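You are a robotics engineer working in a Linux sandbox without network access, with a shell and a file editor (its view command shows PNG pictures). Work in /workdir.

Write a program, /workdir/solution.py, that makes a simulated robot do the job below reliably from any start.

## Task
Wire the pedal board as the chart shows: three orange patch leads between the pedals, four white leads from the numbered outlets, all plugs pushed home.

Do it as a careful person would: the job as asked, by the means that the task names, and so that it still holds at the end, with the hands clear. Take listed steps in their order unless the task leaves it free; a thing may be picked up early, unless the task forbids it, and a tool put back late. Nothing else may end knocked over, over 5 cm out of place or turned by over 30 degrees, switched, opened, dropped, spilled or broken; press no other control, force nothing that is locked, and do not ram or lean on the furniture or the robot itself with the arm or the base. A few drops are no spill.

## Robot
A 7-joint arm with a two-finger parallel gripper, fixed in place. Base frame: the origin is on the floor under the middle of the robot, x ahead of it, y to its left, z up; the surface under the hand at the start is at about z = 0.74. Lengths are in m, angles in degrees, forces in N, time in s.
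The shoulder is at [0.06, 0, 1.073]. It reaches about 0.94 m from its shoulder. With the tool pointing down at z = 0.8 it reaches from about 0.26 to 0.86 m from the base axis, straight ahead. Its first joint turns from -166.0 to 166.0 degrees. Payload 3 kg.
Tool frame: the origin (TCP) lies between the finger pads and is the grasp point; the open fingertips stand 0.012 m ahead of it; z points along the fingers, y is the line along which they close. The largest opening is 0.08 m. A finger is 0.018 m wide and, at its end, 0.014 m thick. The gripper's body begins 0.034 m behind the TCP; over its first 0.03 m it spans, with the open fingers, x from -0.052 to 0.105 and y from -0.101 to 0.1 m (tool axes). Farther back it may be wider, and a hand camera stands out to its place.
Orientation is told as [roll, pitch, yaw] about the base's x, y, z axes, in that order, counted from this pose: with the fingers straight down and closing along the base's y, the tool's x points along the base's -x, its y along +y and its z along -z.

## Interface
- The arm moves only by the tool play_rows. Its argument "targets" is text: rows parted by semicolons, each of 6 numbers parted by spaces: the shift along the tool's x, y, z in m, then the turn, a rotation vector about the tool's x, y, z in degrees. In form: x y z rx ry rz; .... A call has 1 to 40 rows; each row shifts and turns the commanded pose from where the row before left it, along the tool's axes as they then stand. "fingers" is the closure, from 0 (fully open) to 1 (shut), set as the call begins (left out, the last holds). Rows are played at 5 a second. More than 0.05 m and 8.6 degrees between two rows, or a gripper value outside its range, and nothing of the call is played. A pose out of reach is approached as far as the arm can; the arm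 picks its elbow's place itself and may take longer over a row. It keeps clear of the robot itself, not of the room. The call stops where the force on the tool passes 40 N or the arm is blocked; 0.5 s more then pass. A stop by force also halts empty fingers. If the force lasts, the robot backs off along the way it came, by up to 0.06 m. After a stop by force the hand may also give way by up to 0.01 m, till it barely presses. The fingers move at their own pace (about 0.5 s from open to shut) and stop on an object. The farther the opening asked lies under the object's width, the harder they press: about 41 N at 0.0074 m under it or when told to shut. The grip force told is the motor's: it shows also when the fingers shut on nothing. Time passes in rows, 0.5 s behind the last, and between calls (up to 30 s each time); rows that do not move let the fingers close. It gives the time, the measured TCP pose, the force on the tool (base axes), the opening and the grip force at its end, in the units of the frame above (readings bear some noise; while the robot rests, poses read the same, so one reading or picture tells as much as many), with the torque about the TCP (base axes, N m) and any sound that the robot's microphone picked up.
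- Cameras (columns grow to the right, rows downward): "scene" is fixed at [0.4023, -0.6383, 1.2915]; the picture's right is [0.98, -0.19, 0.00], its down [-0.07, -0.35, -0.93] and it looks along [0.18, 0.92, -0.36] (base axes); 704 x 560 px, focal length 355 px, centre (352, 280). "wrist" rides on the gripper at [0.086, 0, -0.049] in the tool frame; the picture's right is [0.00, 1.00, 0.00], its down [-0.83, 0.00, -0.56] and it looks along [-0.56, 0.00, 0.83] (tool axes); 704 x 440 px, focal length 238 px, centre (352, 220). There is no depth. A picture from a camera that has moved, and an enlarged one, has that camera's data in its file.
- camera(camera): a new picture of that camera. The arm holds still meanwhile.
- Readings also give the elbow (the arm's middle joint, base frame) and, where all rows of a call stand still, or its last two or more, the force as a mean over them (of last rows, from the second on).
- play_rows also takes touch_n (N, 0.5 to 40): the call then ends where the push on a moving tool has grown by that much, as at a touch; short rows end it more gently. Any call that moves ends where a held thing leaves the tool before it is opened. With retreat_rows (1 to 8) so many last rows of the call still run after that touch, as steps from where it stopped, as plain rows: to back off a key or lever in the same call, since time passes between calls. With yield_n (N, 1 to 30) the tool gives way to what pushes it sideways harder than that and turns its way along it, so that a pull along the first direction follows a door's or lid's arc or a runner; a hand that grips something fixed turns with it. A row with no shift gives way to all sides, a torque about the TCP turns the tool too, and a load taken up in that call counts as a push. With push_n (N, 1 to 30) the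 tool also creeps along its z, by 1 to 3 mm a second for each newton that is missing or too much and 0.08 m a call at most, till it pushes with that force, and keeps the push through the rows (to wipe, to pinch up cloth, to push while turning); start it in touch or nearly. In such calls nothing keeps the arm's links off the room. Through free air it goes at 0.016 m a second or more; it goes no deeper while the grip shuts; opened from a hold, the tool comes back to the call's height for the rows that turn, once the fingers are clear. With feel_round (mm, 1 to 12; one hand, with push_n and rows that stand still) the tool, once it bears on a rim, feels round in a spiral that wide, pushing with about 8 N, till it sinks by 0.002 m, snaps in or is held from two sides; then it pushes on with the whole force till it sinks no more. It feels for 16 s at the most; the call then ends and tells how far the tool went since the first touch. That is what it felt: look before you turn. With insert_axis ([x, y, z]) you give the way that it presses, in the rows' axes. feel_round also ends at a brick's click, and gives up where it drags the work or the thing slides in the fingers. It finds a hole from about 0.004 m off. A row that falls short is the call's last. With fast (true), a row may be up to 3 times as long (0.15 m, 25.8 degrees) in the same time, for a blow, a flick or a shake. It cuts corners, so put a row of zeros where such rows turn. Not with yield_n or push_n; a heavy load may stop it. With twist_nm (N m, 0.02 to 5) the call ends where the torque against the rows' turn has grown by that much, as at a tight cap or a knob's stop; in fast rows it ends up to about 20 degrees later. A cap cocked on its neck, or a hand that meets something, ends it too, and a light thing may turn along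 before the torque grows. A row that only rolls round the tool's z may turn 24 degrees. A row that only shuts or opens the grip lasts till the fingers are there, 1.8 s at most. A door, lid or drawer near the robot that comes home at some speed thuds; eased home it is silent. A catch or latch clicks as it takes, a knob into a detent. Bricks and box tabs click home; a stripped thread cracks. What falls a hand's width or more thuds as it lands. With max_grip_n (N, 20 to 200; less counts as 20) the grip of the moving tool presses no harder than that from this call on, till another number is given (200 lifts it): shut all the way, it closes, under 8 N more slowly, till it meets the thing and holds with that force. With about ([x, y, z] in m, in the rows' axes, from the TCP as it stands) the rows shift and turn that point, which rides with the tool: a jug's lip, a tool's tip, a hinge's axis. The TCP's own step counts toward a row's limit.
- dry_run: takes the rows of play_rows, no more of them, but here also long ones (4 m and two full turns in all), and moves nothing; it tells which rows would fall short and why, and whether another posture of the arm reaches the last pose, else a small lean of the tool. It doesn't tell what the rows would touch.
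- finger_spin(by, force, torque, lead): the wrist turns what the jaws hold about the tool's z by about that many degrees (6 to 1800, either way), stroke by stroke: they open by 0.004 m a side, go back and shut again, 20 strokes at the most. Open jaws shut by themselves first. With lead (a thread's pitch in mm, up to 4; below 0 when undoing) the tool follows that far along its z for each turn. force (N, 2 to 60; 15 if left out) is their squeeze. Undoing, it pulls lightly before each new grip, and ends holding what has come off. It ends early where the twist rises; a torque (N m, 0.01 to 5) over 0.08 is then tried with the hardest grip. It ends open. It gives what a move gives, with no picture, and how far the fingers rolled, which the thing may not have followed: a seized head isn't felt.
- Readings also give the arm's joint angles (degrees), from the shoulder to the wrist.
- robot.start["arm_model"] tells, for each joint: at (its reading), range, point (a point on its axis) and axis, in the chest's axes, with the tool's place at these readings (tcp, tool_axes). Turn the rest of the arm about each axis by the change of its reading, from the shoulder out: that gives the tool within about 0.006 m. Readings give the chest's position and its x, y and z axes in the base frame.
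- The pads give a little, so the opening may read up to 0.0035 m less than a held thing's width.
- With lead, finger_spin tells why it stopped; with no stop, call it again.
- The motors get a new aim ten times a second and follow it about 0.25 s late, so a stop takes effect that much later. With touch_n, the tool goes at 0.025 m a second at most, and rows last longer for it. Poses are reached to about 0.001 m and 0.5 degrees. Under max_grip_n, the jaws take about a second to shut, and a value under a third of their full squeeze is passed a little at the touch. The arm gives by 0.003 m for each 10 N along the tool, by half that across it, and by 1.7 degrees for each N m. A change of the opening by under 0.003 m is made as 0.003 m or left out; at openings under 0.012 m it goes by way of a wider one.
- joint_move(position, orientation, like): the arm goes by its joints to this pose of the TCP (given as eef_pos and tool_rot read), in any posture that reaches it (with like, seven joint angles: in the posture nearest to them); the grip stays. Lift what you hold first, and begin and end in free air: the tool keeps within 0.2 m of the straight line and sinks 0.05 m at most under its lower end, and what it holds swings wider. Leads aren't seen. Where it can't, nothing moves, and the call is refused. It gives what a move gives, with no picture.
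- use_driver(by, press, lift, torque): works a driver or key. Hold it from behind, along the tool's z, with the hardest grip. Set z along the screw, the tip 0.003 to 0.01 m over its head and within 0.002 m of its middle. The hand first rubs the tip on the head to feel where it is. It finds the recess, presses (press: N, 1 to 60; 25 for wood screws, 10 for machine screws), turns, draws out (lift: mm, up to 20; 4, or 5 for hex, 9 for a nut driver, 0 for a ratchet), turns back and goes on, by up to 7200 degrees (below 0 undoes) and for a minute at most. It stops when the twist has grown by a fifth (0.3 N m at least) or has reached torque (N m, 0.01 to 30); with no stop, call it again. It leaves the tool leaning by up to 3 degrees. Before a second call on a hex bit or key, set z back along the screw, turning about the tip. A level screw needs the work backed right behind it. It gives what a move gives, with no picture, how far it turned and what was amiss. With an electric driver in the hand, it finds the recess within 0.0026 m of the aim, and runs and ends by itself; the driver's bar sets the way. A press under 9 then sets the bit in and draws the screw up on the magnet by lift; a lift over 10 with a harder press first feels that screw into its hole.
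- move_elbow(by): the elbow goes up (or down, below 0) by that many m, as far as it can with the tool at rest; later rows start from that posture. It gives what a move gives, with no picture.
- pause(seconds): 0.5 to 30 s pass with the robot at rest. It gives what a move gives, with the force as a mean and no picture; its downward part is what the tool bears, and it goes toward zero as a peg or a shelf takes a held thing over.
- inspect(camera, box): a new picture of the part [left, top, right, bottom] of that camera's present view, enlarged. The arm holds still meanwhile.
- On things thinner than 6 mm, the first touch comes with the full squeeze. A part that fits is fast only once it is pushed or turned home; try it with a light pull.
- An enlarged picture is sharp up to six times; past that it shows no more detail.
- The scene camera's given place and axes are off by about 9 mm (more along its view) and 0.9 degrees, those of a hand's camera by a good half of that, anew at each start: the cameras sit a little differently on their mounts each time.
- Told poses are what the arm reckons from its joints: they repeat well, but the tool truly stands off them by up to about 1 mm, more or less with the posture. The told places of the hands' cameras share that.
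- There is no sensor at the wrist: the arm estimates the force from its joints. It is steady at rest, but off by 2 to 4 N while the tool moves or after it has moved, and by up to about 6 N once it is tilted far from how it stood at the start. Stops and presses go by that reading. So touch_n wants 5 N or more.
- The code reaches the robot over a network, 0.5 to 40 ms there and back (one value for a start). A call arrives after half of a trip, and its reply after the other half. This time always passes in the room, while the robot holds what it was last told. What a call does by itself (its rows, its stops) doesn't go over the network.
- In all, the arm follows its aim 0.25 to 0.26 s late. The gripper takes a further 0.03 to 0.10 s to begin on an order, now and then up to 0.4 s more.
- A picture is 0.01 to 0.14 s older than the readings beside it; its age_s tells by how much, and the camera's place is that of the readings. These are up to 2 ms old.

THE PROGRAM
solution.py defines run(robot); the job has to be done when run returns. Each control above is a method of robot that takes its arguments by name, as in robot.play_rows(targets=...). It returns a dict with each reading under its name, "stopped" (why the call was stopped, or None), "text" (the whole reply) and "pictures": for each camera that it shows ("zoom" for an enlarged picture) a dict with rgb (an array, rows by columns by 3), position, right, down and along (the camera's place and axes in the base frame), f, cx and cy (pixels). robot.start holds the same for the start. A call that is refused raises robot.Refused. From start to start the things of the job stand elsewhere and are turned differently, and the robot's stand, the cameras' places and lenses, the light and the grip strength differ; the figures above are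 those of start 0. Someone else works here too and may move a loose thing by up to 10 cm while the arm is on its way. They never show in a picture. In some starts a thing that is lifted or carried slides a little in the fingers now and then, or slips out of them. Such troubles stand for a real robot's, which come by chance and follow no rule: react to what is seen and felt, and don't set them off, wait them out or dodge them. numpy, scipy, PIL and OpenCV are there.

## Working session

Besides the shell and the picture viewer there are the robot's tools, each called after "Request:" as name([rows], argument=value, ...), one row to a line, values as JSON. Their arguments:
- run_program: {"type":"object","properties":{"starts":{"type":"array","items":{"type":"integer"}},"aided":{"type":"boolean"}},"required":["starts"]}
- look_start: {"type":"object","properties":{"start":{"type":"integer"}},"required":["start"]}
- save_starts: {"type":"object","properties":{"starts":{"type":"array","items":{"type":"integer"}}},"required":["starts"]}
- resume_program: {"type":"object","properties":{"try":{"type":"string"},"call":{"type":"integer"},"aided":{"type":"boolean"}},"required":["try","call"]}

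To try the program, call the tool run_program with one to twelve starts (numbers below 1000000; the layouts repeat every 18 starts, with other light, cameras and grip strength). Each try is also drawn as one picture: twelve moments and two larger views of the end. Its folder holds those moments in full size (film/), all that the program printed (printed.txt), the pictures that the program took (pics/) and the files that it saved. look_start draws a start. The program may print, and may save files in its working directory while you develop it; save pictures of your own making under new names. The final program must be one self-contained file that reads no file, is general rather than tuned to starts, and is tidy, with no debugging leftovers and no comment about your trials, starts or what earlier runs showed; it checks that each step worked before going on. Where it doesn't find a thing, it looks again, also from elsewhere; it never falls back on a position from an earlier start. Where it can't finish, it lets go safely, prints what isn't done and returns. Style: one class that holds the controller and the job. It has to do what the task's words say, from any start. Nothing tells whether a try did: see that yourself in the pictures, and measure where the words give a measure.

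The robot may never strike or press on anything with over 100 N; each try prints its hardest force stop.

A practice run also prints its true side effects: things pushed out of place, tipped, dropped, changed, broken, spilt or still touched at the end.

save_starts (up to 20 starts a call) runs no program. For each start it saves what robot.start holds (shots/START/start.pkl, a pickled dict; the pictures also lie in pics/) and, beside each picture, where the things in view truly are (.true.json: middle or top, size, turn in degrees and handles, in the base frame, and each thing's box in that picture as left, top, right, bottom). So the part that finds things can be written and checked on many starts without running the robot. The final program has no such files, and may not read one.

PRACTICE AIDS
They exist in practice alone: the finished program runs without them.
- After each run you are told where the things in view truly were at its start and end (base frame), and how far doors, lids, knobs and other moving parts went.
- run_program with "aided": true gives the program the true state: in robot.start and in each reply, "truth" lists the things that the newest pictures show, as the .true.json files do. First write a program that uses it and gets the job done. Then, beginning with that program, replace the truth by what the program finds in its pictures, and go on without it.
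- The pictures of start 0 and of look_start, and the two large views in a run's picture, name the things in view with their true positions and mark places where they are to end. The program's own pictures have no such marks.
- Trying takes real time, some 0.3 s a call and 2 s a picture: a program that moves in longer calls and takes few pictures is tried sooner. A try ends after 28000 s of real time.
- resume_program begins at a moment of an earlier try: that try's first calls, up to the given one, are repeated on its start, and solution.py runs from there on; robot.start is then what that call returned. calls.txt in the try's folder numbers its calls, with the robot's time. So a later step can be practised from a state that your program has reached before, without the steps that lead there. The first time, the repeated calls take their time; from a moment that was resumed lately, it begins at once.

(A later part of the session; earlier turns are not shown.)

```bash
cd /workdir && sed -n 700,1080p core.py
```

```text
    @staticmethod
    def on_map(bench, layer, points, outside=0):
        return sample(layer, (points[..., :2] - bench.corner[:2]) * [1, -1] / bench.cell, outside)

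    def on_top(self, points):
        """Which of some points lie over the bench."""
        return self.on_map(self.bench, self.bench.top.view(np.uint8), points) > 0

    @staticmethod
    def draw_on_map(bench, layer, line, value, width):
        cells = ((line[:, :2] - bench.corner[:2]) * [1, -1] / bench.cell * 16).round().astype(np.int32)
        cv2.polylines(layer, [cells], False, value, round(width / bench.cell), shift=4)

    @staticmethod
    def seen_at(bench, point):
        """Where a raised point shows on a map."""
        return bench.eye + (point - bench.eye) * (bench.eye[2] - MAP_Z) / (bench.eye[2] - point[..., 2:])

    def plug_match(self, bench, kind, poses):
        """How much the map looks like a plug at each pose (x, y, heading), 0 to 1."""
        along = direction(poses[:, 2])[:, None, :2]
        across = along[..., ::-1] * [1, -1]

        def share(layer, lengthwise, sideways):
            spots = grid(lengthwise, sideways) / 1000
            return self.on_map(bench, layer, poses[:, None, :2] + spots[:, :1] * along + spots[:, 1:] * across).mean(1)

        if kind == "patch":
            parts = ((3, share(bench.metal, np.linspace(-14, 14, 6), [-5, -2, 2, 5])),
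                     (3, share(bench.orange, [-28, -24, -21, -18], [-1.5, 1.5])),
                     (1.5, share(np.maximum(bench.covered, 0.3), [20, 26, 32, 38, 43], [-1.2, 1.2])),
                     (1, 1 - share(bench.pale, [19, 23], [-5.5, 5.5])),
                     (1, 1 - share(bench.orange, [-13, -10], [-2, 2])),
                     (1, 1 - share(bench.covered, np.linspace(-14, 14, 4), [-9.5, 9.5]) * 0.8))
        else:
            parts = ((6, share(bench.pale, np.linspace(-11, 11, 5), [-4.2, -1.5, 1.5, 4.2])),
                     (3, share(bench.pale, [-31, -27, -23, -19, -16], [-0.6, 0.6])),
                     (2.5, 1 - share(bench.pale, [16.5, 19, 26], [-3, 0, 3])),
                     (1, 1 - share(bench.pale, [-27, -23], [-5.5, 5.5])),
                     (1, 1 - share(bench.pale, np.linspace(-11, 11, 4), [-8.5, 8.5]) * 0.8))
        return np.exp(sum(weight * np.log(0.05 + 0.95 * part) for weight, part in parts) / 5)

    def find_plugs(self, bench, kinds):
        """The plugs of some kinds that lie on a map, best first."""
        stride = int(0.002 / bench.cell)
        blobs = bench.top & (cv2.GaussianBlur(bench.covered, (0, 0), 0.003 / bench.cell) > 0.75) & (
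            cv2.GaussianBlur(bench.pale, (0, 0), 0.006 / bench.cell) > 0.25)
        spots = np.argwhere(blobs[::stride, ::stride])[:, ::-1] * [1, -1] * stride * bench.cell + bench.corner[:2]
        if not len(spots):
            return []
        found = []
        nudges = grid(*[np.linspace(-0.002, 0.002, 9)] * 2, np.linspace(-6, 6, 9))
        for kind in kinds:
            headings = np.arange(-180, 180, 10)
            match = np.array([self.plug_match(bench, kind, np.column_stack([spots, np.full(len(spots), heading)]))
                              for heading in headings])
            poses, match = np.column_stack([spots, headings[match.argmax(0)]]), match.max(0)
            while match.max() > 0.15:
                near = poses[match.argmax()] + nudges
                fine = self.plug_match(bench, kind, near)
                x, y, heading = near[fine > 0.97 * fine.max()].mean(0)
                found.append(Record(kind=kind, at=np.array([x, y, PLUGS[kind].radius]), heading=wrap(heading), pitch=0.0,
                                    match=fine.max(), socket=None))
                match[np.linalg.norm(spots - poses[match.argmax(), :2], axis=1) < 0.009] = 0
        plugs = []
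        boots = [Record(at=self.seen_at(bench, SOCKETS[index] - 0.035 * INTO), heading=0.0) for index in self.filled]
        for plug in sorted(found, key=lambda plug: -plug.match):
            rivals = [other for other in plugs if self.overlap(plug, other)]
            if any(other.kind == plug.kind for other in rivals) or (
                    plug.match < 0.7 and any(self.overlap(plug, boot) for boot in boots)):
                continue
            plug.match *= 0.7 if rivals else 1
            if plug.match > 0.3:
                plugs.append(plug)
        return sorted(plugs, key=lambda plug: -plug.match)

    @staticmethod
    def overlap(one, other):
        lines = [plug.at[:2] + np.linspace(-0.012, 0.012, 7)[:, None] * direction(plug.heading)[:2] for plug in (one, other)]
        return np.linalg.norm(lines[0][:, None] - lines[1], axis=2).min() < 0.006

    def cord_end(self, bench, plug):
        """Where a plug's cord begins on a map, and the heading in which it leaves."""
        point = self.seen_at(bench, plug.at - PLUGS[plug.kind].boot * direction(plug.heading))
        return np.array([point[0], point[1], plug.heading + 180])

    def trace_cord(self, bench, kind, begin, ends=(), length=CORD_LENGTH):
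        """Follows a cord for its length; gives the cost and the trail to each of the ends and, last, to anywhere."""
        own = bench.orange if kind == "patch" else bench.pale
        support = cv2.GaussianBlur(own, (0, 0), 0.0008 / bench.cell) + 0.25 * bench.covered * (1 - own) + 0.2 * (1 - bench.seen)
        toll = 0.6 * bench.wired[kind] - np.log(np.clip(support, 0.03, 0.8) / 0.8).astype(np.float32)
        step, turns = 0.005, np.array([-45, -30, -19, -11, -5, 0, 5, 11, 19, 30, 45])
        ends = np.reshape(ends, (-1, 3))
        trails = (begin + grid([-0.002, 0, 0.002], [-0.002, 0, 0.002], [-10, 0, 10]))[:, None]
        costs, best = np.zeros(len(trails)), [Record(cost=np.inf)] * (len(ends) + 1)
        for run in np.arange(step, length + 0.04, step):
            headings = (trails[:, -1, 2:] + turns).ravel()
            stride = step * direction(headings)[:, :2]
            places = np.repeat(trails[:, -1, :2], len(turns), 0) + stride
            costs = (costs[:, None] + (turns / 20) ** 2).ravel() + 0.5 * (
                self.on_map(bench, toll, places, 1.4) + self.on_map(bench, toll, places - stride / 2, 1.4))
            states = np.column_stack([places, headings])
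            order = np.argsort(costs)
            keys = np.round(states[order] / [0.002, 0.002, 12]).astype(np.int64) % [1000, 1000, 30] @ [30000, 30, 1]
            order = order[np.sort(np.unique(keys, return_index=True)[1])[:250]]
            states, costs = states[order], costs[order]
            trails = np.concatenate([trails[order // len(turns)], states[:, None]], 1)
            if run > length - 0.06:
                miss = np.square((states[:, None, :2] - ends[:, :2]) / 0.005).sum(2)
                miss += np.square(wrap(states[:, 2:] + 180 - ends[:, 2]) / 30)
                totals = costs + np.pad(miss.T, ((0, 1), (0, 0))) + ((run - length) / 0.015) ** 2
                best = [Record(cost=total.min(), trail=trails[total.argmin()]) if total.min() < old.cost else old
                        for old, total in zip(best, totals)]
        return best

    def pair_plugs(self, bench, kind, plugs):
        """Pairs loose plugs, and those of half-made wires, by their cords and by how they were paired before.
        A plug without a partner gets an unseen one where its cord seems to end."""
        wires = [wire for wire in self.wires if SOCKET_KINDS[wire[0]] == kind and not self.filled.issuperset(wire)]
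        ends = [self.seated(index) for wire in wires for index in wire if index in self.filled]
        fixed = len(ends)
        ends += [plug for plug in plugs if plug.kind == kind][:2 * len(wires) - fixed + 3]
        if not ends:
            return []
        starts = np.array([self.cord_end(bench, plug) for plug in ends])
        traces = [self.trace_cord(bench, kind, start, starts) for start in starts]
        lengths = np.array([[trace.cost for trace in row] for row in traces])
        before = np.array([next((number for number, lead in enumerate(self.leads) for end in lead.ends if end.match > 0
                                 and end.kind == kind and np.linalg.norm(end.at - plug.at) < 0.012), np.nan) for plug in ends])
        doubts = np.array([-12 * np.log(min(plug.match / 0.8, 1)) for plug in ends])
        both, apart = doubts + doubts[:, None], np.abs(before - before[:, None])
        costs = np.minimum(np.minimum(lengths[:, :-1], lengths[:, :-1].T), (48 if len(wires) == 1 else 70) + 4 * both)
        costs += both + 6 * (apart > 0.5) - 6 * (apart < 0.5)
        costs[:fixed, :fixed] = np.inf
        costs[np.linalg.norm(starts[:, None, :2] - starts[:, :2], axis=2) > CORD_LENGTH] = np.inf
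        singles = np.where(np.arange(len(ends)) < fixed, np.minimum(40 + 0.6 * lengths[:, -1], 56),
                           44 + 3 * doubts + 0.3 * lengths[:, -1])

        @functools.cache
        def cheapest(left, count):
            if count == 0 or not left:
                return 62 * count, ()
            first, rest = left[0], left[1:]
            options = [cheapest(rest, count)] if first >= fixed else []
            for second in rest + (-1,):
                cost, pairs = cheapest(tuple(other for other in rest if other != second), count - 1)
                options.append((cost + (singles[first] if second < 0 else costs[first, second]), pairs + ((first, second),)))
            return min(options)

        leads = []
        for first, second in cheapest(tuple(range(len(ends))), len(wires))[1]:
            if second >= 0 and lengths[second, first] < lengths[first, second]:
                first, second = second, first
            plug, trace = ends[first], traces[first][second]
            x, y, heading = trace.trail[-1]
            other = ends[second] if second >= 0 else Record(
                kind=kind, at=np.array([x, y, PLUGS[kind].radius]) + PLUGS[kind].boot * direction(heading),
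                heading=wrap(heading), pitch=0.0, match=0.0, socket=None)
            plug.cord, other.cord = trace.trail, trace.trail[::-1] + [0, 0, 180]
            if trace.cost > 40:
                plug.cord = traces[first][-1].trail
                other.cord = traces[second][-1].trail if second >= 0 else other.cord
            leads.append(Record(kind=kind, ends=sorted([plug, other], key=lambda end: end.at[0]), trace=trace.cost))
        return leads

    @staticmethod
    def seated(index):
        """The plug as it sits when it is home in a socket."""
        kind = SOCKET_KINDS[index]
        return Record(kind=kind, at=SOCKETS[index] - PLUGS[kind].half * INTO, heading=0.0, pitch=0.0, match=1.0, socket=index)

    def finished(self):
        return [wire for wire in self.wires if self.filled.issuperset(wire)]

    def boot_shows(self, index):
        """Whether the map shows the boot of a plug at a socket."""
        shape = PLUGS[SOCKET_KINDS[index]]
        points = SOCKETS[index] + grid(np.linspace(-0.003, 0.003, 5), np.linspace(-0.004, 0.002, 3) - shape.half - shape.boot, [0])
        own = self.bench.orange if SOCKET_KINDS[index] == "patch" else self.bench.pale
        return self.on_map(self.bench, own, self.seen_at(self.bench, points)).reshape(5, 3).max(0).mean() > 0.5

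    def trace_between(self, one, other):
        """The cord's trail on the map from the plug in one socket to that in another, with its cost."""
        begin, end = (self.cord_end(self.bench, self.seated(index)) for index in (one, other))
        return self.trace_cord(self.bench, SOCKET_KINDS[one], begin, [end], 1.05 * CORD_LENGTH)[0]

    def trace_wires(self):
        """The trails of the finished wires from each of their sockets.  Marks them on the map, and notes those
        whose cord is seen to run from the one socket to the other."""
        traces, trails = {wire: self.trace_between(*wire) for wire in self.finished()}, {}
        self.traced &= set(traces)
        for wire, trace in traces.items():
            trails.update(zip(wire, (trace.trail[:39], trace.trail[::-1][:39])))
            if trace.cost < 40:
                self.traced.add(wire)
                self.draw_on_map(self.bench, self.bench.wired[SOCKET_KINDS[wire[0]]], trace.trail, 1, 0.006)
        return trails

    def swapped_sockets(self):
        """Two sockets whose plugs are plainly seen to belong each in the other, or none."""
        for layer in self.bench.wired.values():
            layer[:] = 0
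        cost = functools.cache(lambda one, other: self.trace_between(one, other).cost)
        for (a, b), (c, d) in itertools.combinations(self.finished(), 2):
            for one, other in ((c, d), (d, c)) if SOCKET_KINDS[a] == SOCKET_KINDS[c] else ():
                if cost(a, one) + cost(other, b) < min(cost(a, b) + cost(c, d) - 20, 50):
                    return b, one
        return ()

    def arch(self, trail):
        """Points in space along the trail of a seated plug's cord, which leaves it level and sinks to the bench."""
        heights = np.maximum(SOCKET_Z - 0.00085 * np.arange(len(trail)), MAP_Z)[:, None]
        share = (heights - MAP_Z) / (self.bench.eye[2] - MAP_Z)
        return np.hstack([trail[:, :2] + share * (self.bench.eye[:2] - trail[:, :2]), heights])

    def vantage(self, eye=OVERVIEW, lean=-22):
        """The pose that brings the camera to a place, or as far behind it as reach calls for, to look at what lies below."""
        for ease in range(0, 40, 3):
            axes = attitude(0, lean + ease)
            position = eye - axes @ CAMERA_AT - eye[2] * np.tan(np.radians(0.8 * ease)) * INTO
            if self.stretch(position, axes) < MAX_STRETCH - 0.005:
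                break
        return position, axes

    def look_over(self, aside=0.0):
        """Checks the board's place, maps the bench and brings the list of leads up to date; tells whether it could."""
        for _ in range(4):
            self.get_clear()
            view = self.shoot()
            if self.follow_board(view.picture):
                break
        else:
            return False
        if aside:
            self.travel(self.vantage(OVERVIEW + aside * ALONG))
            view = self.shoot()
        views = [view] + [self.shoot_at(np.array([side, -0.16, 0]), 2.1) for side in (-0.19, 0.19)]
        self.bench = self.map_bench(views, (0, -0.21), (0.92, 0.46), 0.001)
        for index in sorted(self.filled):
            if not self.boot_shows(index) and self.stands_out([index])[index] is None:
                self.filled.discard(index)
                self.home.discard(index)
        trails = self.trace_wires()
        kinds = sorted({SOCKET_KINDS[wire[0]] for wire in self.wires if not self.filled.issuperset(wire)})
        plugs = self.find_plugs(self.bench, kinds)
        self.leads = [lead for kind in kinds for lead in self.pair_plugs(self.bench, kind, plugs)]
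        trails.update({end.socket: end.cord[:40] for lead in self.leads for end in lead.ends if end.socket is not None})
        self.arches = {index: self.arch(trail) for index, trail in trails.items()}
        return True

    # ------------------------------------------------------------------ taking a plug

    def stretch(self, position, axes):
        """How far the wrist is from the shoulder."""
        wrist = position - 0.2104 * axes[:, 2] - self.to_board(self.shoulder, axes)[0]
        lengthwise = wrist @ axes[:, 2]
        return np.hypot(lengthwise, np.linalg.norm(wrist - lengthwise * axes[:, 2]) - 0.088)

    @staticmethod
    @functools.cache
    def hand_points(opening):
        """Points on the fingers and on the lower side of the hand, in the tool's frame."""
        x, share, z, side = grid([-0.0095, 0, 0.0095], np.linspace(0, 1, 5), np.linspace(FINGER_AHEAD, -0.03, 8), [-1, 1]).T
        thickness = np.interp(z, [-0.018, FINGER_AHEAD], [0.026, FINGER_THICK])
        body = [grid([-0.02, -0.01, 0, 0.01, 0.02], np.linspace(-0.1, 0.1, 41), [-0.036]),
                grid([-0.026, 0.026], np.linspace(-0.102, 0.102, 5), [-0.06]), grid([-0.053], [-0.035, 0, 0.035], [-0.044]),
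                grid([0.097], [-0.02, 0.02], [-0.047]), grid([0.114], [-0.02, 0.02], [-0.07])]
        return np.vstack([np.column_stack([x, side * (opening / 2 + share * thickness), z])] + body)

    def headroom(self, position, axes, opening, from_above=True):
        """The least height of the hand above the board, the plugs in it and, for all but the fingers, the leads."""
        points = self.hand_points(opening)
        x, y, z = (position + points @ axes.T).T
        ground = np.where(points[:, 2] > -0.033, -1.0, 0.012)
        for front, height in ((-0.01, 0.023), (-0.002, PEDAL_TOP + 0.001), (0.04, 0.09)):
            ground[(y > front) & (np.abs(x) < BOARD_HALF + 0.005)] = height
        for index in self.filled:
            shape = PLUGS[SOCKET_KINDS[index]]
            radius = np.select([y > -2 * shape.half - 0.002, y > -shape.half - shape.boot - STIFF_CORD],
                               [shape.radius + 0.001, 0.005], 0)
            crest = np.sqrt(np.maximum(radius ** 2 - (x - SOCKET_X[index]) ** 2, 0))
            near = (crest > 0) & (from_above | (z > SOCKET_Z - radius - 0.004))
            ground[near] = np.maximum(ground[near], SOCKET_Z + crest[near])
        return (z - ground).min()

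    def socket_attitude(self, index, lean):
        """The tool's axes for pushing a plug into a socket, rolled as far as reach calls for."""
        side = np.sign(self.to_board(self.shoulder, np.eye(3))[0][0] - SOCKET_X[index])
        for roll in range(9):
            axes = attitude(0, lean, side * roll)
            if self.stretch(SOCKETS[index] - 0.015 * INTO, axes) < MAX_STRETCH:
                break
        return axes

    @staticmethod
    def standing(point, heading, lean):
        """The pose in which the fingertips stand on the bench and close on a point that lies low over it."""
        slant = np.radians(lean)
        rise = FINGER_AHEAD * np.cos(slant) + FINGER_HALF_WIDTH * abs(np.sin(slant)) + 0.0003
        position = point - direction(heading) * (rise - MAP_Z) * np.tan(slant)
        return np.r_[position[:2], rise], attitude(heading, lean)

    def grasp_pose(self, plug, along, heading, lean):
        """The pose for closing on a place along a plug; it is raised as far as the plug is."""
        position, axes = self.standing(plug.at + along * direction(plug.heading), heading, lean)
        position[2] += max(0, plug.at[2] - 0.005 * np.sin(np.radians(plug.pitch)) - PLUGS[plug.kind].radius - 0.0015)
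        return position, axes

    def clutter(self, bench, plug):
        """The places, one for each square millimetre, where low things other than a plug and its cord cover a map."""
        shape, forward = PLUGS[plug.kind], direction(plug.heading)
        middle, sight = self.seen_at(bench, plug.at), bench.eye - plug.at
        widening = np.hypot(1, sight @ np.cross(forward, UP) / sight[2])
        others = (cv2.erode(bench.covered, None) > 0.6).astype(np.uint8)
        lines = [(plug.cord[:40], shape.cord + 0.001), (middle + np.outer([-shape.boot, 0], forward), 0.004),
                 (middle + np.outer([0.003 - shape.half, shape.half - 0.003], forward), shape.radius),
                 (middle + np.outer([0, shape.tip], forward), shape.pin)]
        for line, radius in lines + [(self.seen_at(bench, arch[arch[:, 2] > 0.025]), 0.005) for arch in self.arches.values()]:
            self.draw_on_map(bench, others, line, 0, 2 * (radius * widening + 0.001 + bench.cell))
        stride = round(0.001 / bench.cell)
        spots = np.argwhere(others[::stride, ::stride])[:, ::-1] * [0.001, -0.001] + bench.corner[:2]
        return spots[np.linalg.norm(spots - plug.at[:2], axis=1) < 0.3]

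    @staticmethod
    def area_in(spots, point, heading, back, ahead, half_width):
        """How many of the places lie in a rectangle that is laid along a heading."""
        x, y = direction(heading)[:2]
        along, sideways = np.array([[x, y], [y, -x]]) @ (spots - point[:2]).T
        return np.count_nonzero((along > back) & (along < ahead) & (np.abs(sideways) < half_width))

    def area_under(self, spots, point, heading, opening):
        reach = FINGER_HALF_WIDTH + 0.0015
        return self.area_in(spots, point, heading, -reach, reach, opening / 2 + FINGER_THICK + 0.001)

    def arch_room(self, places, axes, opening):
        """How far the nearest arching cord passes outside the fingertips, for each of some places of the hand."""
        x, y = direction(heading_of(-axes[:, 0]))[:2]
        points = np.vstack([np.ones((1, 3)), *self.arches.values()])
        gaps = np.abs((points - places[..., None, :])[..., :2] @ np.array([[x, y], [y, -x]]))
        return (gaps - [FINGER_HALF_WIDTH, opening / 2 + FINGER_THICK]).max(-1).min(-1)

    def strains_wire(self, start, position, axes, opening):
        """Whether fingers that come down inside the loop of a finished wire would pull it tight at a later pose."""
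        x, y = direction(heading_of(-axes[:, 0]))[:2]
        corners = position[:2] + grid([-1, 1], [-1, 1]) * [FINGER_HALF_WIDTH, opening / 2 + FINGER_THICK] @ [[x, y], [y, -x]]
        for one, other in self.finished():
            loop = np.float32(np.vstack([self.arches[one], self.arches[other][::-1]])[:, :2])
            if cv2.pointPolygonTest(loop, tuple(start[:2]), True) > -0.003:
                hull = cv2.convexHull(np.float32(np.vstack([corners, loop[[0, -1]]])))
                if cv2.arcLength(hull, True) - np.linalg.norm(loop[0] - loop[-1]) > CORD_LENGTH - 0.02:
                    return True
        return False

    def plan_entry(self, position, axes, opening):
        """The way down to a pose, with its cost.  A cord that arches over it would hook on the pads if it got
        between them, so the fingers then come down shut at an entry beside it and push it off with their backs."""
        if self.arch_room(position, axes, opening) > 0 and self.headroom(position, axes, opening) > 0:
            return 0, None
        if self.headroom(position, axes, opening, from_above=False) > 0:
            offsets = grid(*[np.arange(-0.045, 0.046, 0.005)] * 2, [0])
            costs = 1.5 + 60 * np.linalg.norm(offsets, axis=1) + 900 * np.maximum(0.004 - self.arch_room(position + offsets, axes, 0), 0)
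            for number in np.argsort(costs)[:25]:
                entry = position + offsets[number]
                if (self.stretch(entry, axes) < MAX_STRETCH + 0.003 and self.headroom(entry, axes, 0.002) > 0
                        and self.headroom((entry + position) / 2, axes, 0.002, from_above=False) > 0
                        and not self.strains_wire(entry, position, axes, opening)):
                    return costs[number], entry
        return np.inf, None

    def plan_grasp(self, plug, spots, index, limit):
        """The cheapest way under a limit to take a plug for a socket.  Where cords are in the way, the fingers land
        beside them and push them off on their way along the plug; where the hand lacks room, they close askew."""
        shape, forward = PLUGS[plug.kind], direction(plug.heading)
        spots = spots[np.linalg.norm(spots - plug.at[:2], axis=1) < 0.1]
        wide = 2 * shape.radius + 0.008
        spares = (0.006, 0, -0.003) if self.attempts["miss", index] else (0, -0.003)
        ways = [(abs(along + 0.002) * 150 + rank * 0.6 + abs(skew) / 12, along, along, skew,
                 wide / np.cos(np.radians(skew)) + 2 * FINGER_HALF_WIDTH * np.tan(np.radians(abs(skew))) + spare)
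                for along in (-0.002, 0.001, -0.005, -0.008) for rank, spare in enumerate(spares)
                for skew in (0, -12, 12, -24, 24, -36, 36)]
        astray = np.abs((plug.cord[:9, :2] - plug.at[:2]) @ np.cross(forward, UP)[:2]) > 0.0035
```

```bash
cd /workdir && sed -n 1080,1420p core.py
```

```text
        astray = np.abs((plug.cord[:9, :2] - plug.at[:2]) @ np.cross(forward, UP)[:2]) > 0.0035
        straight = shape.boot + 0.005 * np.r_[astray, True].argmax()
        for place in np.arange(FINGER_HALF_WIDTH - straight, shape.tip + 0.03, 0.003):
            opening = wide - 0.002 if abs(place) < shape.half + 0.012 else 0.013 if place < shape.tip + 0.012 else 0.002
            ways += [(2.5 + abs(place) * 60 + abs(along + 0.002) * 150, along, place, 0, opening) for along in (-0.002, -0.008)]
        ways = sorted((cost + min(self.area_under(spots, plug.at + place * forward, plug.heading + skew, opening) / 6, 10)
                       + self.turn_cost(plug.at, plug.heading + skew), along, place, plug.heading + skew, opening)
                      for cost, along, place, skew, opening in ways)
        ahead = self.area_in(spots, plug.at, plug.heading, 0, shape.tip + 0.005, shape.radius + 0.005)
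        behind = self.area_in(spots, plug.at, plug.heading, -0.05, 0, shape.radius + 0.005)
        crossed = min(ahead / 20, 2) + min(behind / 20, 2) + min(ahead / 15, behind / 15, 4)
        best = Record(cost=limit, grasp=None)
        for lean in (0, 3, 6, 9, 12, 15, 18, 21, 24, -6, -12, -18):
            short = self.stretch(SOCKETS[index] - 0.015 * INTO, self.socket_attitude(index, lean - plug.pitch)) - MAX_STRETCH
            for cost, along, place, heading, opening in ways:
                cost += crossed + ((lean - plug.pitch) / 15) ** 2 + max(short, 0) * 400
                if cost >= best.cost or not LEANS[0] + 3 < lean - plug.pitch < LEANS[1] - 3:
                    break
                grasp, landing = self.grasp_pose(plug, along, heading, lean), self.grasp_pose(plug, place, heading, lean)
                if self.stretch(*grasp) > MAX_STRETCH + 0.003 or self.headroom(*grasp, max(wide, opening), from_above=False) <= 0:
                    continue
                extra, entry = self.plan_entry(*landing, opening)
                start = landing[0] if entry is None else entry
                back = shape.tip + 0.005 if ahead > 8 or place < along - 0.004 else 0.012
                if forward[1] < 0 and self.headroom(grasp[0] - back * forward + 0.005 * UP, grasp[1], wide - 0.008) <= 0:
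                    back = 0.0
                if cost + extra < best.cost and not self.strains_wire(start, grasp[0] - back * forward, grasp[1], wide - 0.008):
                    best = Record(cost=cost + extra, lean=lean, grasp=grasp, landing=landing, entry=entry, opening=opening,
                                  wide=wide, back=back)
        return best

    def look_close(self, plug, aside):
        """Finds a plug again from close above; returns it with the view and what lies round it, or None."""
        self.travel(self.vantage(np.array([plug.at[0] + aside, min(plug.at[1], -0.06), 0.2]), -15))
        view = self.shoot_at(plug.at, 2.2)
        bench = self.map_bench([view], plug.at, (0.24, 0.2), 0.0005)
        known = [end for lead in self.leads for end in lead.ends if end.match > 0 and end is not plug and end.socket is None]
        within, angle = (0.025, 30) if plug.match > 0 else (0.06, 70)
        for found in self.find_plugs(bench, [plug.kind]):
            if (np.linalg.norm(found.at - plug.at) < within and abs(wrap(found.heading - plug.heading)) < angle
                    and not any(end.kind == found.kind and np.linalg.norm(end.at - found.at) < 0.007 for end in known)):
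                found.cord = self.trace_cord(bench, plug.kind, self.cord_end(bench, found), length=0.07)[0].trail
                return found, view, self.clutter(bench, found)
        return None

    def grip(self, kind):
        """Grips a plug with full force, but not so far that a cord alone would be crushed; tells whether it is held."""
        self.set_opening(2 * PLUGS[kind].radius - 0.0078)
        return self.holding(kind)

    def holding(self, kind):
        return -0.0036 < self.reading["finger_gap"] - 2 * PLUGS[kind].radius < 0.0005

    def rise(self, back=0.0):
        """Draws the open fingers back by that much, rises clear of the board and opens wide, so that nothing stays wedged."""
        position, axes = self.aimed()
        path = []
        if back > 0.002:
            path = [position + 0.002 * UP, position + 0.002 * UP - back * direction(heading_of(-axes[:, 0]))]
        path.append(np.r_[([position] + path)[-1][:2], max(position[2] + 0.02, 0.1)])
        if self.ease(*[(point, axes) for point in path]):
            self.set_opening(WIDE_OPEN)

    def let_go(self):
        self.set_opening(max(NEARLY_SHUT, self.reading["finger_gap"] + 0.005))
        self.rise()

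    def get_clear(self):
        """Takes the empty hand up to overlook the bench.  If a cord hangs on a finger, gives it slack and turns
        the hand so that it can slide off."""
        low, axes = self.aimed()
        for heading, opening in ((0, 0.002), (80, WIDE_OPEN), (-75, WIDE_OPEN), (120, WIDE_OPEN), (0, WIDE_OPEN)):
            way = [(np.array([low[0], min(low[1], -0.12), max(low[2], 0.24)]), axes)] if self.wary else []
            if self.ease(*way, self.vantage(), opening=NEARLY_SHUT) and np.linalg.norm(self.force()) < 7:
                break
            self.wary, low = True, np.array([low[0], np.clip(low[1], -0.11, -0.03), 0.1])
            self.move((low, axes))
            axes = attitude(heading)
            self.travel((low, axes), opening=opening)
        else:
            self.travel(self.vantage(), opening=NEARLY_SHUT)
        self.wary = False

    def land(self, position, axes, opening=None, entry=None):
        """Lowers the fingers to a pose, by touch wherever they could meet something; tells whether they got near it."""
        near = self.arch_room(position, axes, 0.03) < 0.008
        self.wary |= near
        first = position if entry is None else entry + SKIM * UP
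        if entry is not None:
            self.travel((entry + 0.06 * UP, axes), opening=0.002)
        self.move((np.r_[first[:2], position[2] + 0.06], axes), (np.r_[first[:2], max(first[2] + 0.024, 0.062 * near)], axes),
                  opening=opening if entry is None else None)
        self.move((first, axes), touch_n=9)
        if entry is not None:
            self.move((position + SKIM * UP, axes), touch_n=9)
            if np.linalg.norm(self.pose()[0] - position - SKIM * UP) > 0.004:
                return False
            self.set_opening(opening)
            if self.reading["finger_gap"] < opening - 0.003:
                self.set_opening(0.002)
                return False
            self.move((position, axes), touch_n=9)
        return self.pose()[0][2] < position[2] + 0.007

    def grasp_limit(self, index):
        """The cost up to which a grasp for a socket is tried; it grows as easier ways fail."""
        return 8 + 2 * min(self.attempts["take", index] + self.attempts["tug", index], 5)

    def take(self, plug, index):
        """Grasps a plug that lies on the bench and lifts it; returns how it is held, or None."""
        tries = self.attempts["take", index]
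        found = self.look_close(plug, (0, -0.04, 0.04)[tries % 3])
        if found is None:
            return None
        plug, view, spots = found
        limit = self.grasp_limit(index)
        plan = self.plan_grasp(plug, spots, index, limit + 2)
        if plan.grasp is None:
            return None
        if not self.travel((plan.grasp[0] + 0.065 * UP, plan.grasp[1]), opening=plan.opening):
            self.travel(self.aimed())
        plug = self.fit_lying([view, self.shoot_at(plug.at, 2.5)], plug)
        if self.attempts["miss", index] % 2:
            plug.at[2] = min(plug.at[2], PLUGS[plug.kind].radius + 0.002)
        plan = self.plan_grasp(plug, spots, index, limit)
        if plug.match < 0.25 or plan.grasp is None:
            return None
        (position, axes), landing = plan.grasp, plan.landing[0]
        clear = 0.0016 * UP * (np.linalg.norm(position - landing) > 0.001)
        there = self.land(landing + clear, axes, plan.opening, plan.entry)
        if there and clear.any():
            self.set_opening(plan.wide)
            self.move((position + clear, axes), touch_n=12)
            there = np.linalg.norm(self.pose()[0] - position) < 0.008
            if there:
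                self.move((self.aimed()[0] - clear, axes), touch_n=9)
        taken_at = self.pose()[0]
        if not (there and self.grip(plug.kind)):
            if there:
                self.set_opening(plan.wide)
            self.attempts["miss", index] += 1
            self.wary = True
            self.rise((taken_at - landing) @ direction(plug.heading))
            return None
        self.source = taken_at - plan.back * direction(plug.heading), axes
        if not self.draw_out(plug.kind, plan.back):
            self.move((np.r_[self.pose()[0][:2], taken_at[2] + 0.002], axes), touch_n=9)
            self.let_go()
            return None
        return Record(kind=plug.kind, at=(plug.at - taken_at) @ axes * [1, 0, 1], lean=plan.lean - plug.pitch)

    def put_down(self, kind, position, axes):
        """Lays the plug that is in the hand on the bench and lets go of it."""
        if self.holding(kind):
            here, level = self.aimed()
            self.travel((np.array([here[0], min(here[1], -0.05 - PLUGS[kind].tip), CARRY_Z]), level),
                        (np.r_[position[:2], CARRY_Z], axes))
            self.land(position + 0.002 * UP, axes)
        self.let_go()

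    def draw_out(self, kind, back):
        """Draws a grasped plug backward from under what lies across its pin or hangs over it, and then up.
        Tells whether nothing held it back."""
        position, axes = self.aimed()
        forward = direction(heading_of(-axes[:, 0]))
        low = position - back * forward + 0.005 * UP
        tip = low + PLUGS[kind].tip * forward
        overhung = any(abs(SOCKET_X[index] - tip[0]) < 0.025 for index in self.filled)
        low[1] -= max(tip[1] + (0.06 if overhung else 0.02), 0)
        return self.ease((low, axes), (np.r_[low[:2], CARRY_Z], axes)) or not self.holding(kind)

    # ------------------------------------------------------------------ freeing a plug

    def plan_pinches(self, plug, spots):
        """The places along a plug's cord where the fingers can pinch it, each in its cheapest way."""
        for number, (x, y, heading) in list(enumerate(plug.cord))[:36:2]:
            point, ways = np.array([x, y, 0.0]), []
            crossings = min(self.area_in(spots, point, heading, -0.03, 0.03, 0.008) / 40, 2)
            for skew, lean in itertools.product((0, -25, 25), (0, 12, 24)):
                facing = wrap(heading + skew + (180 if abs(wrap(heading + skew - 15)) > 90 else 0))
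                ways.append((self.area_under(spots, point, facing, PINCH) / 5 + abs(skew) / 20 + lean / 15, facing, lean))
            for cost, facing, lean in sorted(ways):
                pose = self.standing(point, facing, lean)
                extra, entry = self.plan_entry(*pose, PINCH) if self.stretch(*pose) < MAX_STRETCH else (np.inf, None)
                if extra < 5:
                    yield Record(cost=cost + extra + crossings, run=0.005 * number, point=point, heading=heading + 180,
                                 facing=facing, lean=lean, pose=pose, entry=entry)
                    break

    def plan_tug(self, plug, other):
        """Where to pinch a plug's cord and where to drag it, so that the plug comes to lie in the open."""
        shape, spots = PLUGS[plug.kind], self.clutter(self.bench, plug)
        jitter, plans = np.random.default_rng(self.setbacks), []
        for pinch in self.plan_pinches(plug, spots):
            for way, distance in itertools.product(range(90, 271, 22), (0.04, 0.06, 0.08, 0.11)):
                goal = pinch.point + distance * direction(way)
                heading = heading_of(plug.at - goal)
                laid = goal + (pinch.run + shape.boot) * direction(heading)
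                moved = (plug.at - laid) @ direction(heading)
                taut = other.socket is not None and (
                    np.linalg.norm(goal - other.at + shape.boot * INTO) > CORD_LENGTH - pinch.run - 0.04)
                if taut or moved < 0.025 or goal[1] < -0.33 or not self.on_top(laid + grid([-0.02, 0.02], [-0.05, 0], [0])).all():
                    continue
                cost = pinch.cost + 12 * pinch.run + 10 * distance + 25 * max(laid[1] + 0.22, 0) + jitter.random()
                cost += min(self.area_in(spots, laid, heading, -0.025, shape.tip, 0.03) / 60, 5) + max(abs(heading - 15) - 50, 0) / 10
                cost += self.area_in(spots, pinch.point, way, 0.01, distance + 0.01, 0.018) / 50
                facing = np.clip(pinch.facing + np.clip(wrap(heading - pinch.heading), -45, 45), -75, 105)
                plans.append(Record(cost=cost, pinch=pinch.pose, entry=pinch.entry, release=self.standing(goal, facing, pinch.lean)))
        for plan in sorted(plans, key=lambda plan: plan.cost):
            start = plan.pinch[0] if plan.entry is None else plan.entry
            if self.headroom(*plan.release, 2 * PINCH) > 0 and not self.strains_wire(start, *plan.release, 2 * PINCH):
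                return plan
        return None

    def tug(self, plug, other):
        """Drags a plug that cannot be taken where it lies to a better place, by its cord."""
        plan = self.plan_tug(plug, other)
        if plan is None:
            return
        position, axes = plan.pinch
        self.travel((position + 0.12 * UP, axes), (position + 0.06 * UP, axes), opening=PINCH)
        if self.land(position, axes, PINCH, plan.entry):
            self.set_opening(2 * PLUGS[plug.kind].cord - 0.0012)
            goal, turned = plan.release
            if self.move((position + 0.01 * UP, axes), (goal + 0.01 * UP, turned), touch_n=7):
                self.move((goal + 0.004 * UP, turned))
                self.set_opening(2 * PINCH)
            else:
                self.set_opening(PINCH)
        self.wary = True
        self.rise()

    # ------------------------------------------------------------------ plugging in

    def carry(self, held, *poses):
        """Moves with a plug in the hand and tells whether it has come along freely."""
        return self.holding(held.kind) and self.ease(*poses) and self.holding(held.kind)

    def sight(self, held, index, spread):
        """Measures the plug in the hand, near where it is thought to be, and the socket if it shows."""
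        position, axes = self.pose()
        view = self.shoot_at(position + axes @ (held.at - [0.01, 0, 0]), 3.2)
        pixel = self.spot_socket(view, index, 0.0035)
        return self.fit_held(view, held, spread), None if pixel is None else cast(view, pixel, SOCKETS[index], UP)

    def fit_to_push(self, held, index):
        """Whether the plug's pose in the hand is known and leaves the hand room at the socket."""
        axes = self.socket_attitude(index, held.lean)
        position = self.seated(index).at - axes @ (held.at * [1, 0, 1]) - 0.002 * INTO
        room = self.headroom(position, axes, 2 * PLUGS[held.kind].radius) + 0.002 * (1 + min(self.attempts["push", index], 3))
        return held.match > 0.36 and LEANS[0] < held.lean < LEANS[1] and room > 0

    def line_up(self, held, index):
        """Brings a plug before a socket and measures both, from afar and again from near.  Returns how it is
        held and the socket's place, or None."""
        shape = PLUGS[held.kind]
        side = 1 if self.pose()[0][0] > SOCKET_X[index] else -1
        for look, (aside, back) in enumerate(((0.012 * side, 0.1), (-0.012 * side, 0.115), (0.02 * side, 0.11))):
            if not self.carry(held, (np.array([SOCKET_X[index] + aside, -back - shape.half, CARRY_Z]), attitude())):
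                return None
            held, socket = self.sight(held, index, (0.003, 0.0006, 0.0018, 11))
            if not self.fit_to_push(held, index) or (socket is None and look < 2):
                continue
            socket = SOCKETS[index] if socket is None else socket
            level = self.socket_attitude(index, held.lean)
            near = socket - max(shape.tip + 0.025, 0.058) * INTO - level @ held.at
            if not self.carry(held, (np.r_[near[:2], CARRY_Z - 0.008] - 0.012 * INTO, level), (near, level)):
                return None
            again, nearer = self.sight(held, index, (0.0012, 0.0005, 0.0008, 3))
            if np.linalg.norm(again.at - held.at) < 0.002 and abs(again.lean - held.lean) < 3 and again.match > 0.7 * held.match:
                held.at, held.lean = (again.at + held.at) / 2, (again.lean + held.lean) / 2
                return held, socket if nearer is None else nearer
            position, axes = self.aimed()
            self.carry(held, (np.r_[position[:2], CARRY_Z - 0.008] - 0.012 * INTO, axes))
        return None

    def feed(self, position, axes, limit):
        """Moves toward the board by touch; tells whether the way was free."""
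        for _ in range(3):
            if self.move((position, axes), touch_n=limit) or self.force()[1] < -7:
                break
        return self.force()[1] > -7

    def press(self, position, axes, overruns):
        """Presses toward the board, step by step past a place, until a plug snaps; then eases off.  The arm sags
        under the load and would make the plug bind, so the aim is steered against that and then wiggled."""
        steer, wiggle = (self.aimed()[0] - position) * [1, 0, 1] + 0.001 * UP, []
        for overrun in overruns:
            aim = position + overrun * INTO + np.clip(steer, -0.0035, 0.0035)
            self.move((aim, axes), *[(aim + 0.0017 * way, axes) for way in wiggle], touch_n=38)
            if self.snapped or self.force()[1] < -35:
                break
            steer += (position - self.pose()[0] + 0.00012 * self.force()) * [0.8, 0, 0.8]
            wiggle = [UP, ALONG, -UP, -ALONG, UP, 0, 0]
        self.move((np.array([position[0], self.pose()[0][1] - 0.0005, position[2]]), axes))

    def shove(self, index, socket, axes):
        """With the fingers loosely round a plug in its socket, grips its boot and presses its body from behind.
        Tells whether there is a plug."""
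        shape = PLUGS[SOCKET_KINDS[index]]
        behind = socket - 2 * shape.half * INTO - axes @ [-FINGER_HALF_WIDTH, 0, 0.007]
        behind[1] -= 0.005 * max(axes[1, 2], 0)
        self.travel((behind - 0.008 * INTO, axes))
        out = self.fit_seated(self.shoot_at(socket - 0.015 * INTO, 3.2), index)
        if out is None:
            return False
        self.move((behind - (socket[1] + out + 0.004) * INTO, axes))
        self.set_opening(0.0035)
        self.press(behind + max(0.002 - socket[1] - out, 0) * INTO, axes, np.arange(0.002, 0.0141, 0.003))
        self.set_opening(2 * shape.radius + 0.005)
        return True

    def push_in(self, held, index, socket):
        """Feeds a plug into its socket and pushes until it snaps; tells whether it found the hole."""
        shape = PLUGS[held.kind]
        pin = shape.tip - shape.half
        axes = self.socket_attitude(index, held.lean)
        mouth = socket - shape.tip * INTO - axes @ held.at
        self.snapped = False
        if self.feed(mouth - 0.004 * INTO, axes, 8):
            lag = (self.aimed()[0] - self.pose()[0]) * [0.7, 0, 0.7]
            self.feed(mouth + lag + (0.004 + 0.3 * pin) * INTO, axes, 11)
        if self.pose()[0][1] < mouth[1] + 0.002 and not self.snapped:
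            return False
        self.press(mouth + pin * INTO, axes, (0.003, 0.006, 0.008))
        self.set_opening(2 * shape.radius + 0.005)
        for _ in range(2):
            if not self.snapped and not self.shove(index, socket, axes):
                return True
        self.filled.add(index)
        if self.snapped:
            self.home.add(index)
        return True

    def insert(self, held, index):
        """Pushes the plug that is in the hand into a socket, or else puts it back; tells whether it is in."""
        for up in (0, 0, 0.0012, -0.0012):
            lined = self.line_up(held, index)
            if lined is None:
                break
            held, socket = lined
```

```bash
cd /workdir && sed -n 1420,1740p core.py
```

```text
            held, socket = lined
            if self.push_in(held, index, socket + up * UP):
                self.rise()
                return index in self.filled
            position, axes = self.aimed()
            self.move((position - 0.025 * INTO, axes))
        self.attempts["push", index] += self.holding(held.kind)
        self.put_down(held.kind, *self.source)
        return False

    def plug_in(self, plug, index):
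        """Takes a plug from the bench and pushes it into a socket; tells whether it is in."""
        held = self.take(plug, index)
        slipped = held is not None and not self.holding(held.kind)
        if held is not None and self.insert(held, index):
            vars(plug).update(vars(self.seated(index)))
            return True
        self.attempts["take", index] += not slipped
        return False

    def bare_place(self, index):
        """A bare place on the bench, well behind a socket."""
        places = grid(np.arange(-0.3, 0.301, 0.01), np.arange(-0.22, -0.15, 0.01), [0])
        under = self.on_map(self.bench, np.maximum(self.bench.covered, ~self.bench.top),
                            places[:, None] + grid(np.linspace(-0.03, 0.03, 15), np.linspace(-0.03, 0.04, 15), [0]), 1)
        wish = np.array([1.2 * SOCKET_X[index], -0.2, 0])
        return places[np.argmin(under.mean(1) + np.linalg.norm(places - wish, axis=1))]

    def straddle(self, position, axes, opening):
        """Lowers the open fingers round a plug in its socket; tells whether they got there.  If a cord lies across
        the plug, they come down farther back and push it ahead."""
        for back in (0, 0.02, 0.035):
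            start = position - back * INTO
            self.travel((start + 0.1 * UP, axes), (start + 0.06 * UP, axes), opening=opening)
            if self.land(start, axes):
                self.feed(position, axes, 12)
                return self.pose()[0][1] > position[1] - 0.015
            self.rise()
        return False

    def pull_out(self, index, out=0.0):
        """Draws a plug that stands out by that much out of its socket; returns how it is held, or None."""
        plug = self.seated(index)
        shape = PLUGS[plug.kind]
        lean = next((lean for lean in range(0, 16, 3) if self.stretch(plug.at, self.socket_attitude(index, lean)) < MAX_STRETCH), 15)
        axes = self.socket_attitude(index, lean)
        held = Record(kind=plug.kind, at=np.array([0, 0, 0.006]), lean=lean)
        middle = plug.at - out * INTO
        if self.straddle(middle - axes @ held.at, axes, 2 * shape.radius + 0.006) and self.grip(plug.kind):
            position = self.pose()[0]
            held.at[0] = (middle - position) @ axes[:, 0]
            for back in (0.004, 0.008, 0.012, shape.tip - shape.half + 0.02):
                self.move((position - back * INTO, axes), touch_n=38)
        if not self.holding(plug.kind):
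            self.let_go()
            return None
        self.filled.discard(index)
        self.home.discard(index)
        self.source = self.standing(self.bare_place(index), 0, lean)
        return held

    def lay_back(self, index):
        """Pulls a plug out and lays it down farther back, which draws its lead away from the board."""
        held = self.pull_out(index)
        if held is not None:
            self.put_down(held.kind, *self.source)

    def stands_out(self, indices):
        """How far the plugs in some neighbouring sockets stand out, with None for each that isn't there.
        Those that don't look home get a second and a third look."""
        outs, middle = dict.fromkeys(indices), SOCKET_X[indices].mean()
        for aside, back in ((0, 0.04), (0.025, 0.03), (-0.025, 0.05)):
            doubtful = [index for index, out in outs.items() if out is None or out > SEATED_WITHIN]
            if doubtful:
                self.travel((np.array([middle + aside, -back, 0.13]), attitude()), opening=FULL_OPENING)
                view = self.shoot_at(np.array([middle, -0.02, SOCKET_Z]), 2.2)
                for index in doubtful:
                    seen = [out for out in (outs[index], self.fit_seated(view, index)) if out is not None]
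                    outs[index] = min(seen, default=None)
        return outs

    def check_seats(self, indices):
        """Looks at the plugs in some sockets and puts those in anew that aren't home; tells whether all were."""
        faults = {}
        for group in np.array_split(np.arange(16), 4):
            group = [index for index in group if index in indices]
            if group:
                faults.update({index: out for index, out in self.stands_out(group).items()
                               if out is None or out > SEATED_WITHIN or index not in self.home})
        for index, out in faults.items():
            self.home.discard(index)
            if out is None:
                self.filled.discard(index)
                continue
            held = self.pull_out(index, max(out, 0))
            if held is not None:
                self.insert(held, index)
        return not faults

    # ------------------------------------------------------------------ choosing the order

    @staticmethod
    def lie(ends, cord=None):
        """Points along a lead with these plugs, as (x, y, how much they hinder a grasp, extra room that they need).
        Unless its cord is given, that is taken to be the hairpin into which it springs."""
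        shape = PLUGS[ends[0].kind]
        ways = np.array([direction(end.heading)[:2] for end in ends])
        boots = np.array([end.at[:2] for end in ends]) - shape.boot * ways
        if cord is None:
            chord = boots[1] - boots[0]
            back = unit(chord[::-1] * [1, -1])
            bend = boots.mean(0) - back * np.sign(back @ ways.sum(0)) * np.sqrt(max(0.16 ** 2 - chord @ chord / 4, 0))
            share = np.linspace(0, 1, 18)[:, None]
            cord = np.vstack([boot + (share * share - share) * 0.12 * way + share * share * (bend - boot)
                              for boot, way in zip(boots, ways)])
        fixed = any(end.socket is not None for end in ends)
        parts = [(cord[:, :2], 6 if fixed else 2.5, 0)]
        for end, way in zip(ends, ways):
            body = end.at[:2] + np.linspace(-shape.boot, shape.tip, 7)[:, None] * way
            parts.append((body, 4, 0.004) if end.socket is None else (body, 14, 0.02))
        return np.vstack([np.column_stack([points, np.tile(rest, (len(points), 1))]) for points, *rest in parts])

    @staticmethod
    def hindrance(plug, line, blur):
        """What it costs to grasp a plug next to a lead."""
        x, y = direction(plug.heading)[:2]
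        along, sideways = np.abs(np.array([[x, y], [y, -x]]) @ (line[:, :2] - plug.at[:2]).T)
        gaps = np.hypot(np.maximum(along - 0.01, 0), np.maximum(sideways - 0.012 - line[:, 3], 0))
        return float((line[:, 2] * np.exp(-(gaps / blur) ** 2)).max())

    def landing(self, plug, other, index):
        """Where a lead's other plug comes to lie when its first goes into a socket: the springy cord pushes it
        aside and ahead, and turns it away from that socket."""
        side, back = np.sign(other.at[0] - plug.at[0]), -plug.at[1] - 0.075
        spread = 0.075 + 0.35 * back if plug.kind == "patch" else np.clip(0.05 + 0.55 * back, 0.04, 0.1)
        apart = side * (other.at[0] - SOCKET_X[index])
        push = 0.012 * np.logaddexp(0, (spread - apart) / 0.012) - max(apart - 0.28, 0)
        at = other.at + [side * push, min(max(push, 0), -0.045 - other.at[1]), 0]
        veer = min(250 * (apart + push) - 350 * at[1] - 19, 85)
        return Record(kind=plug.kind, at=at, heading=-side * veer, socket=None)

    def outermost(self, x):
        """Whether a plug that lies there is out of the way of all wires."""
        used = SOCKET_X[np.ravel(self.wires)]
        return not used.min() - 0.025 < x < used.max() + 0.025

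    def scripts(self, lead, wire):
        """The ways to make a wire of a lead, each a list of steps."""
        made = self.lie([self.seated(index) for index in wire])

        def last_step(plug, other, index, blur):
            return Record(plug=plug, other=other, index=index, fee=0, after=made, blur=blur,
                          wait=0.3 if self.outermost(plug.at[0]) else 2.5)

        scripts = []
        for (plug, other), (first, second) in itertools.product((lead.ends, lead.ends[::-1]), (wire, wire[::-1])):
            if plug.socket == first:
                scripts.append([last_step(other, plug, second, 0.01)])
            elif plug.socket is None and other.socket is None:
                side, lands = np.sign(other.at[0] - plug.at[0]), self.landing(plug, other, first)
                closing = side * (SOCKET_X[first] - plug.at[0])
                ahead = lands.at + np.outer([-0.02, 0, 0.02], direction(lands.heading))
                fee = 130 * max(closing - 0.01, 0) + 20 * abs(closing)
                fee += (2 + 20 * np.ptp(SOCKET_X[list(wire)])) * ((first == wire[0]) != (side > 0))
                fee += 8 * (1 - self.on_top(ahead).mean())
                fee += min(self.turn_cost(lands.at, lands.heading), 4) + 6 * self.attempts["lay back", second]
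                scripts.append([Record(plug=plug, other=other, index=first, fee=fee, blur=0.01, wait=0,
                                       after=self.lie([self.seated(first), lands])), last_step(lands, None, second, 0.018)])
        return scripts

    def remedy(self, step):
        """The cheapest way to go about a step right now, and its cost."""
        plug, begun = step.plug, step.other.socket is not None
        take = 6.5
        if plug.match > 0:
            plan = self.plan_grasp(plug, self.clutter(self.bench, plug), step.index, self.grasp_limit(step.index))
            take = plan.cost + 20 * max(0.65 - plug.match, 0) + 8 * (plan.grasp is None)
        ways = (("take", take, 4), ("tug", 7 if begun else 5.5, 2), ("lay back", 14 if begun else np.inf, 6))
        return min((cost + rise * self.attempts[what, step.index], what) for what, cost, rise in ways)

    def next_step(self):
        """Anneals an order of all that is left in which few plugs get buried; returns its first step, or None."""
        made = [self.lie([self.seated(index) for index in wire], np.vstack([self.arches[index] for index in wire]))
                for wire in self.finished()]
        lines = [self.lie(lead.ends, lead.ends[0].cord if lead.trace < 40 else None) for lead in self.leads]
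        options = [{wire: self.scripts(lead, wire) for wire in self.wires if SOCKET_KINDS[wire[0]] == lead.kind
                    and self.filled.intersection(wire) == {end.socket for end in lead.ends} - {None}} for lead in self.leads]
        known = {}

        def once(function, *things):
            key = (function, *map(id, things))
            if key not in known:
                known[key] = function(*things)
            return known[key]

        def beside(step, line):
            return self.hindrance(step.plug, line, step.blur)

        def beside_made(step):
            return sum(beside(step, line) for line in made)

        def total(order, picks):
            left, lying, cost = [list(options[number][wire][way]) for number, (wire, way) in enumerate(picks)], list(lines), 0
            for place, number in enumerate(order):
                step, lying[number] = left[number].pop(0), None
                cost += step.fee + sum(steps[0].wait for other, steps in enumerate(left) if steps and other != number)
                if place == 0:
                    cost += once(self.remedy, step)[0]
                else:
                    cost += 1 + once(beside_made, step) + sum(once(beside, step, line) for line in lying if line is not None)
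                lying[number] = step.after
            return cost

        def vary(order, picks):
            order, picks, number = list(order), list(picks), random.integers(len(picks))
            chance = random.random()
            if chance < 0.5:
                wire = list(options[number])[random.integers(len(options[number]))]
                picks = [(picks[number][0], random.integers(4)) if old == wire else (old, way) for old, way in picks]
                picks[number] = wire, random.integers(len(options[number][wire]))
            if chance > 0.7:
                order.insert(random.integers(len(order)), order.pop(random.integers(len(order))))
            elif chance > 0.35:
                rest = [other for other in order if other != number]
                place = random.integers(len(rest) + 1)
                order = rest[:place] + [number] * order.count(number) + rest[place:]
            return order, picks

        if not self.leads:
            return None
        random, picks = np.random.default_rng(0), []
        for wires in options:
            picks.append((next(wire for wire in wires if wire not in dict(picks)), 0))
        plan = [number for number, (wire, _) in enumerate(picks) for _ in options[number][wire][0]], picks
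        cost = total(*plan)
        best = cost, plan
        for heat in np.tile(np.geomspace(4, 0.1, 250 * len(plan[0])), 4):
            trial = vary(*plan)
            trial_cost = total(*trial)
            if trial_cost < cost + heat * random.exponential():
                cost, plan = trial_cost, trial
                best = min(best, (cost, plan))
        order, picks = best[1]
        step = options[order[0]][picks[order[0]][0]][picks[order[0]][1]][0]
        step.cost, step.what = once(self.remedy, step)
        return step

    # ------------------------------------------------------------------ the job

    def do_step(self, step):
        """Carries out a step and tells whether a plug went in."""
        if step.what == "take":
            return self.plug_in(step.plug, step.index)
        if step.what == "tug":
            self.tug(step.plug, step.other)
        else:
            self.lay_back(step.other.socket)
        self.attempts[step.what, step.index] += 1
        self.attempts["take", step.index] = min(self.attempts["take", step.index], 1)
        return False

    def wire_board(self):
        """Makes all wires; returns what stood in the way, or None once every plug has been seen to be home."""
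        if not any(self.survey_board() for _ in range(3)):
            return "the pedal board was not found"
        if not self.read_chart():
            return "the chart could not be read"
        latest = None
        while self.setbacks < MAX_SETBACKS:
            if not self.look_over((0, 0.12, -0.12)[self.setbacks % 3]):
                return "the pedal board was lost from view"
            untraced = any(latest in wire and wire not in self.traced for wire in self.finished())
            if untraced and self.attempts["trace", latest] < 3:
                self.attempts["trace", latest] += 1
                if self.attempts["trace", latest] == 3:
                    self.lay_back(latest)
            elif len(self.filled) == 2 * len(self.wires):
                swapped = self.swapped_sockets()
                if not swapped and self.check_seats(self.filled):
                    return None
                for index in swapped:
                    self.lay_back(index)
                    self.look_over()
                self.leads = []
            else:
                step = self.next_step()
                if step is not None and self.do_step(step):
                    latest = step.index
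                    if latest in self.home or (self.look_over() and self.check_seats({latest})):
                        continue
            self.setbacks += 1
        return "too many attempts failed"

    def withdraw(self):
        """Lays down what the hand may still hold and takes the open hand clear of the board."""
        kind = next((kind for kind in PLUGS if self.holding(kind)), None)
        if kind is not None and self.source is not None and self.pose()[0][2] > 0.06:
            self.put_down(kind, *self.source)
        else:
            self.let_go()
        if self.names is not None:
            self.get_clear()

    def run(self):
        try:
            trouble = self.wire_board()
        except self.robot.Refused as refusal:
            trouble = f"the robot refused a move ({refusal})"
            self.aim = self.measured_in_base()
        self.withdraw()
        print("All plugs are home." if trouble is None else f"Not done: {trouble}.")
        for wire in self.wires:
            state = "not wired" if not self.home.issuperset(wire) else "wired" if wire in self.traced else "cord not confirmed"
            print(f"{SOCKET_NAMES[wire[0]]} to {SOCKET_NAMES[wire[1]]}: {state}")


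def run(robot):
    PedalBoardJob(robot).run()
```

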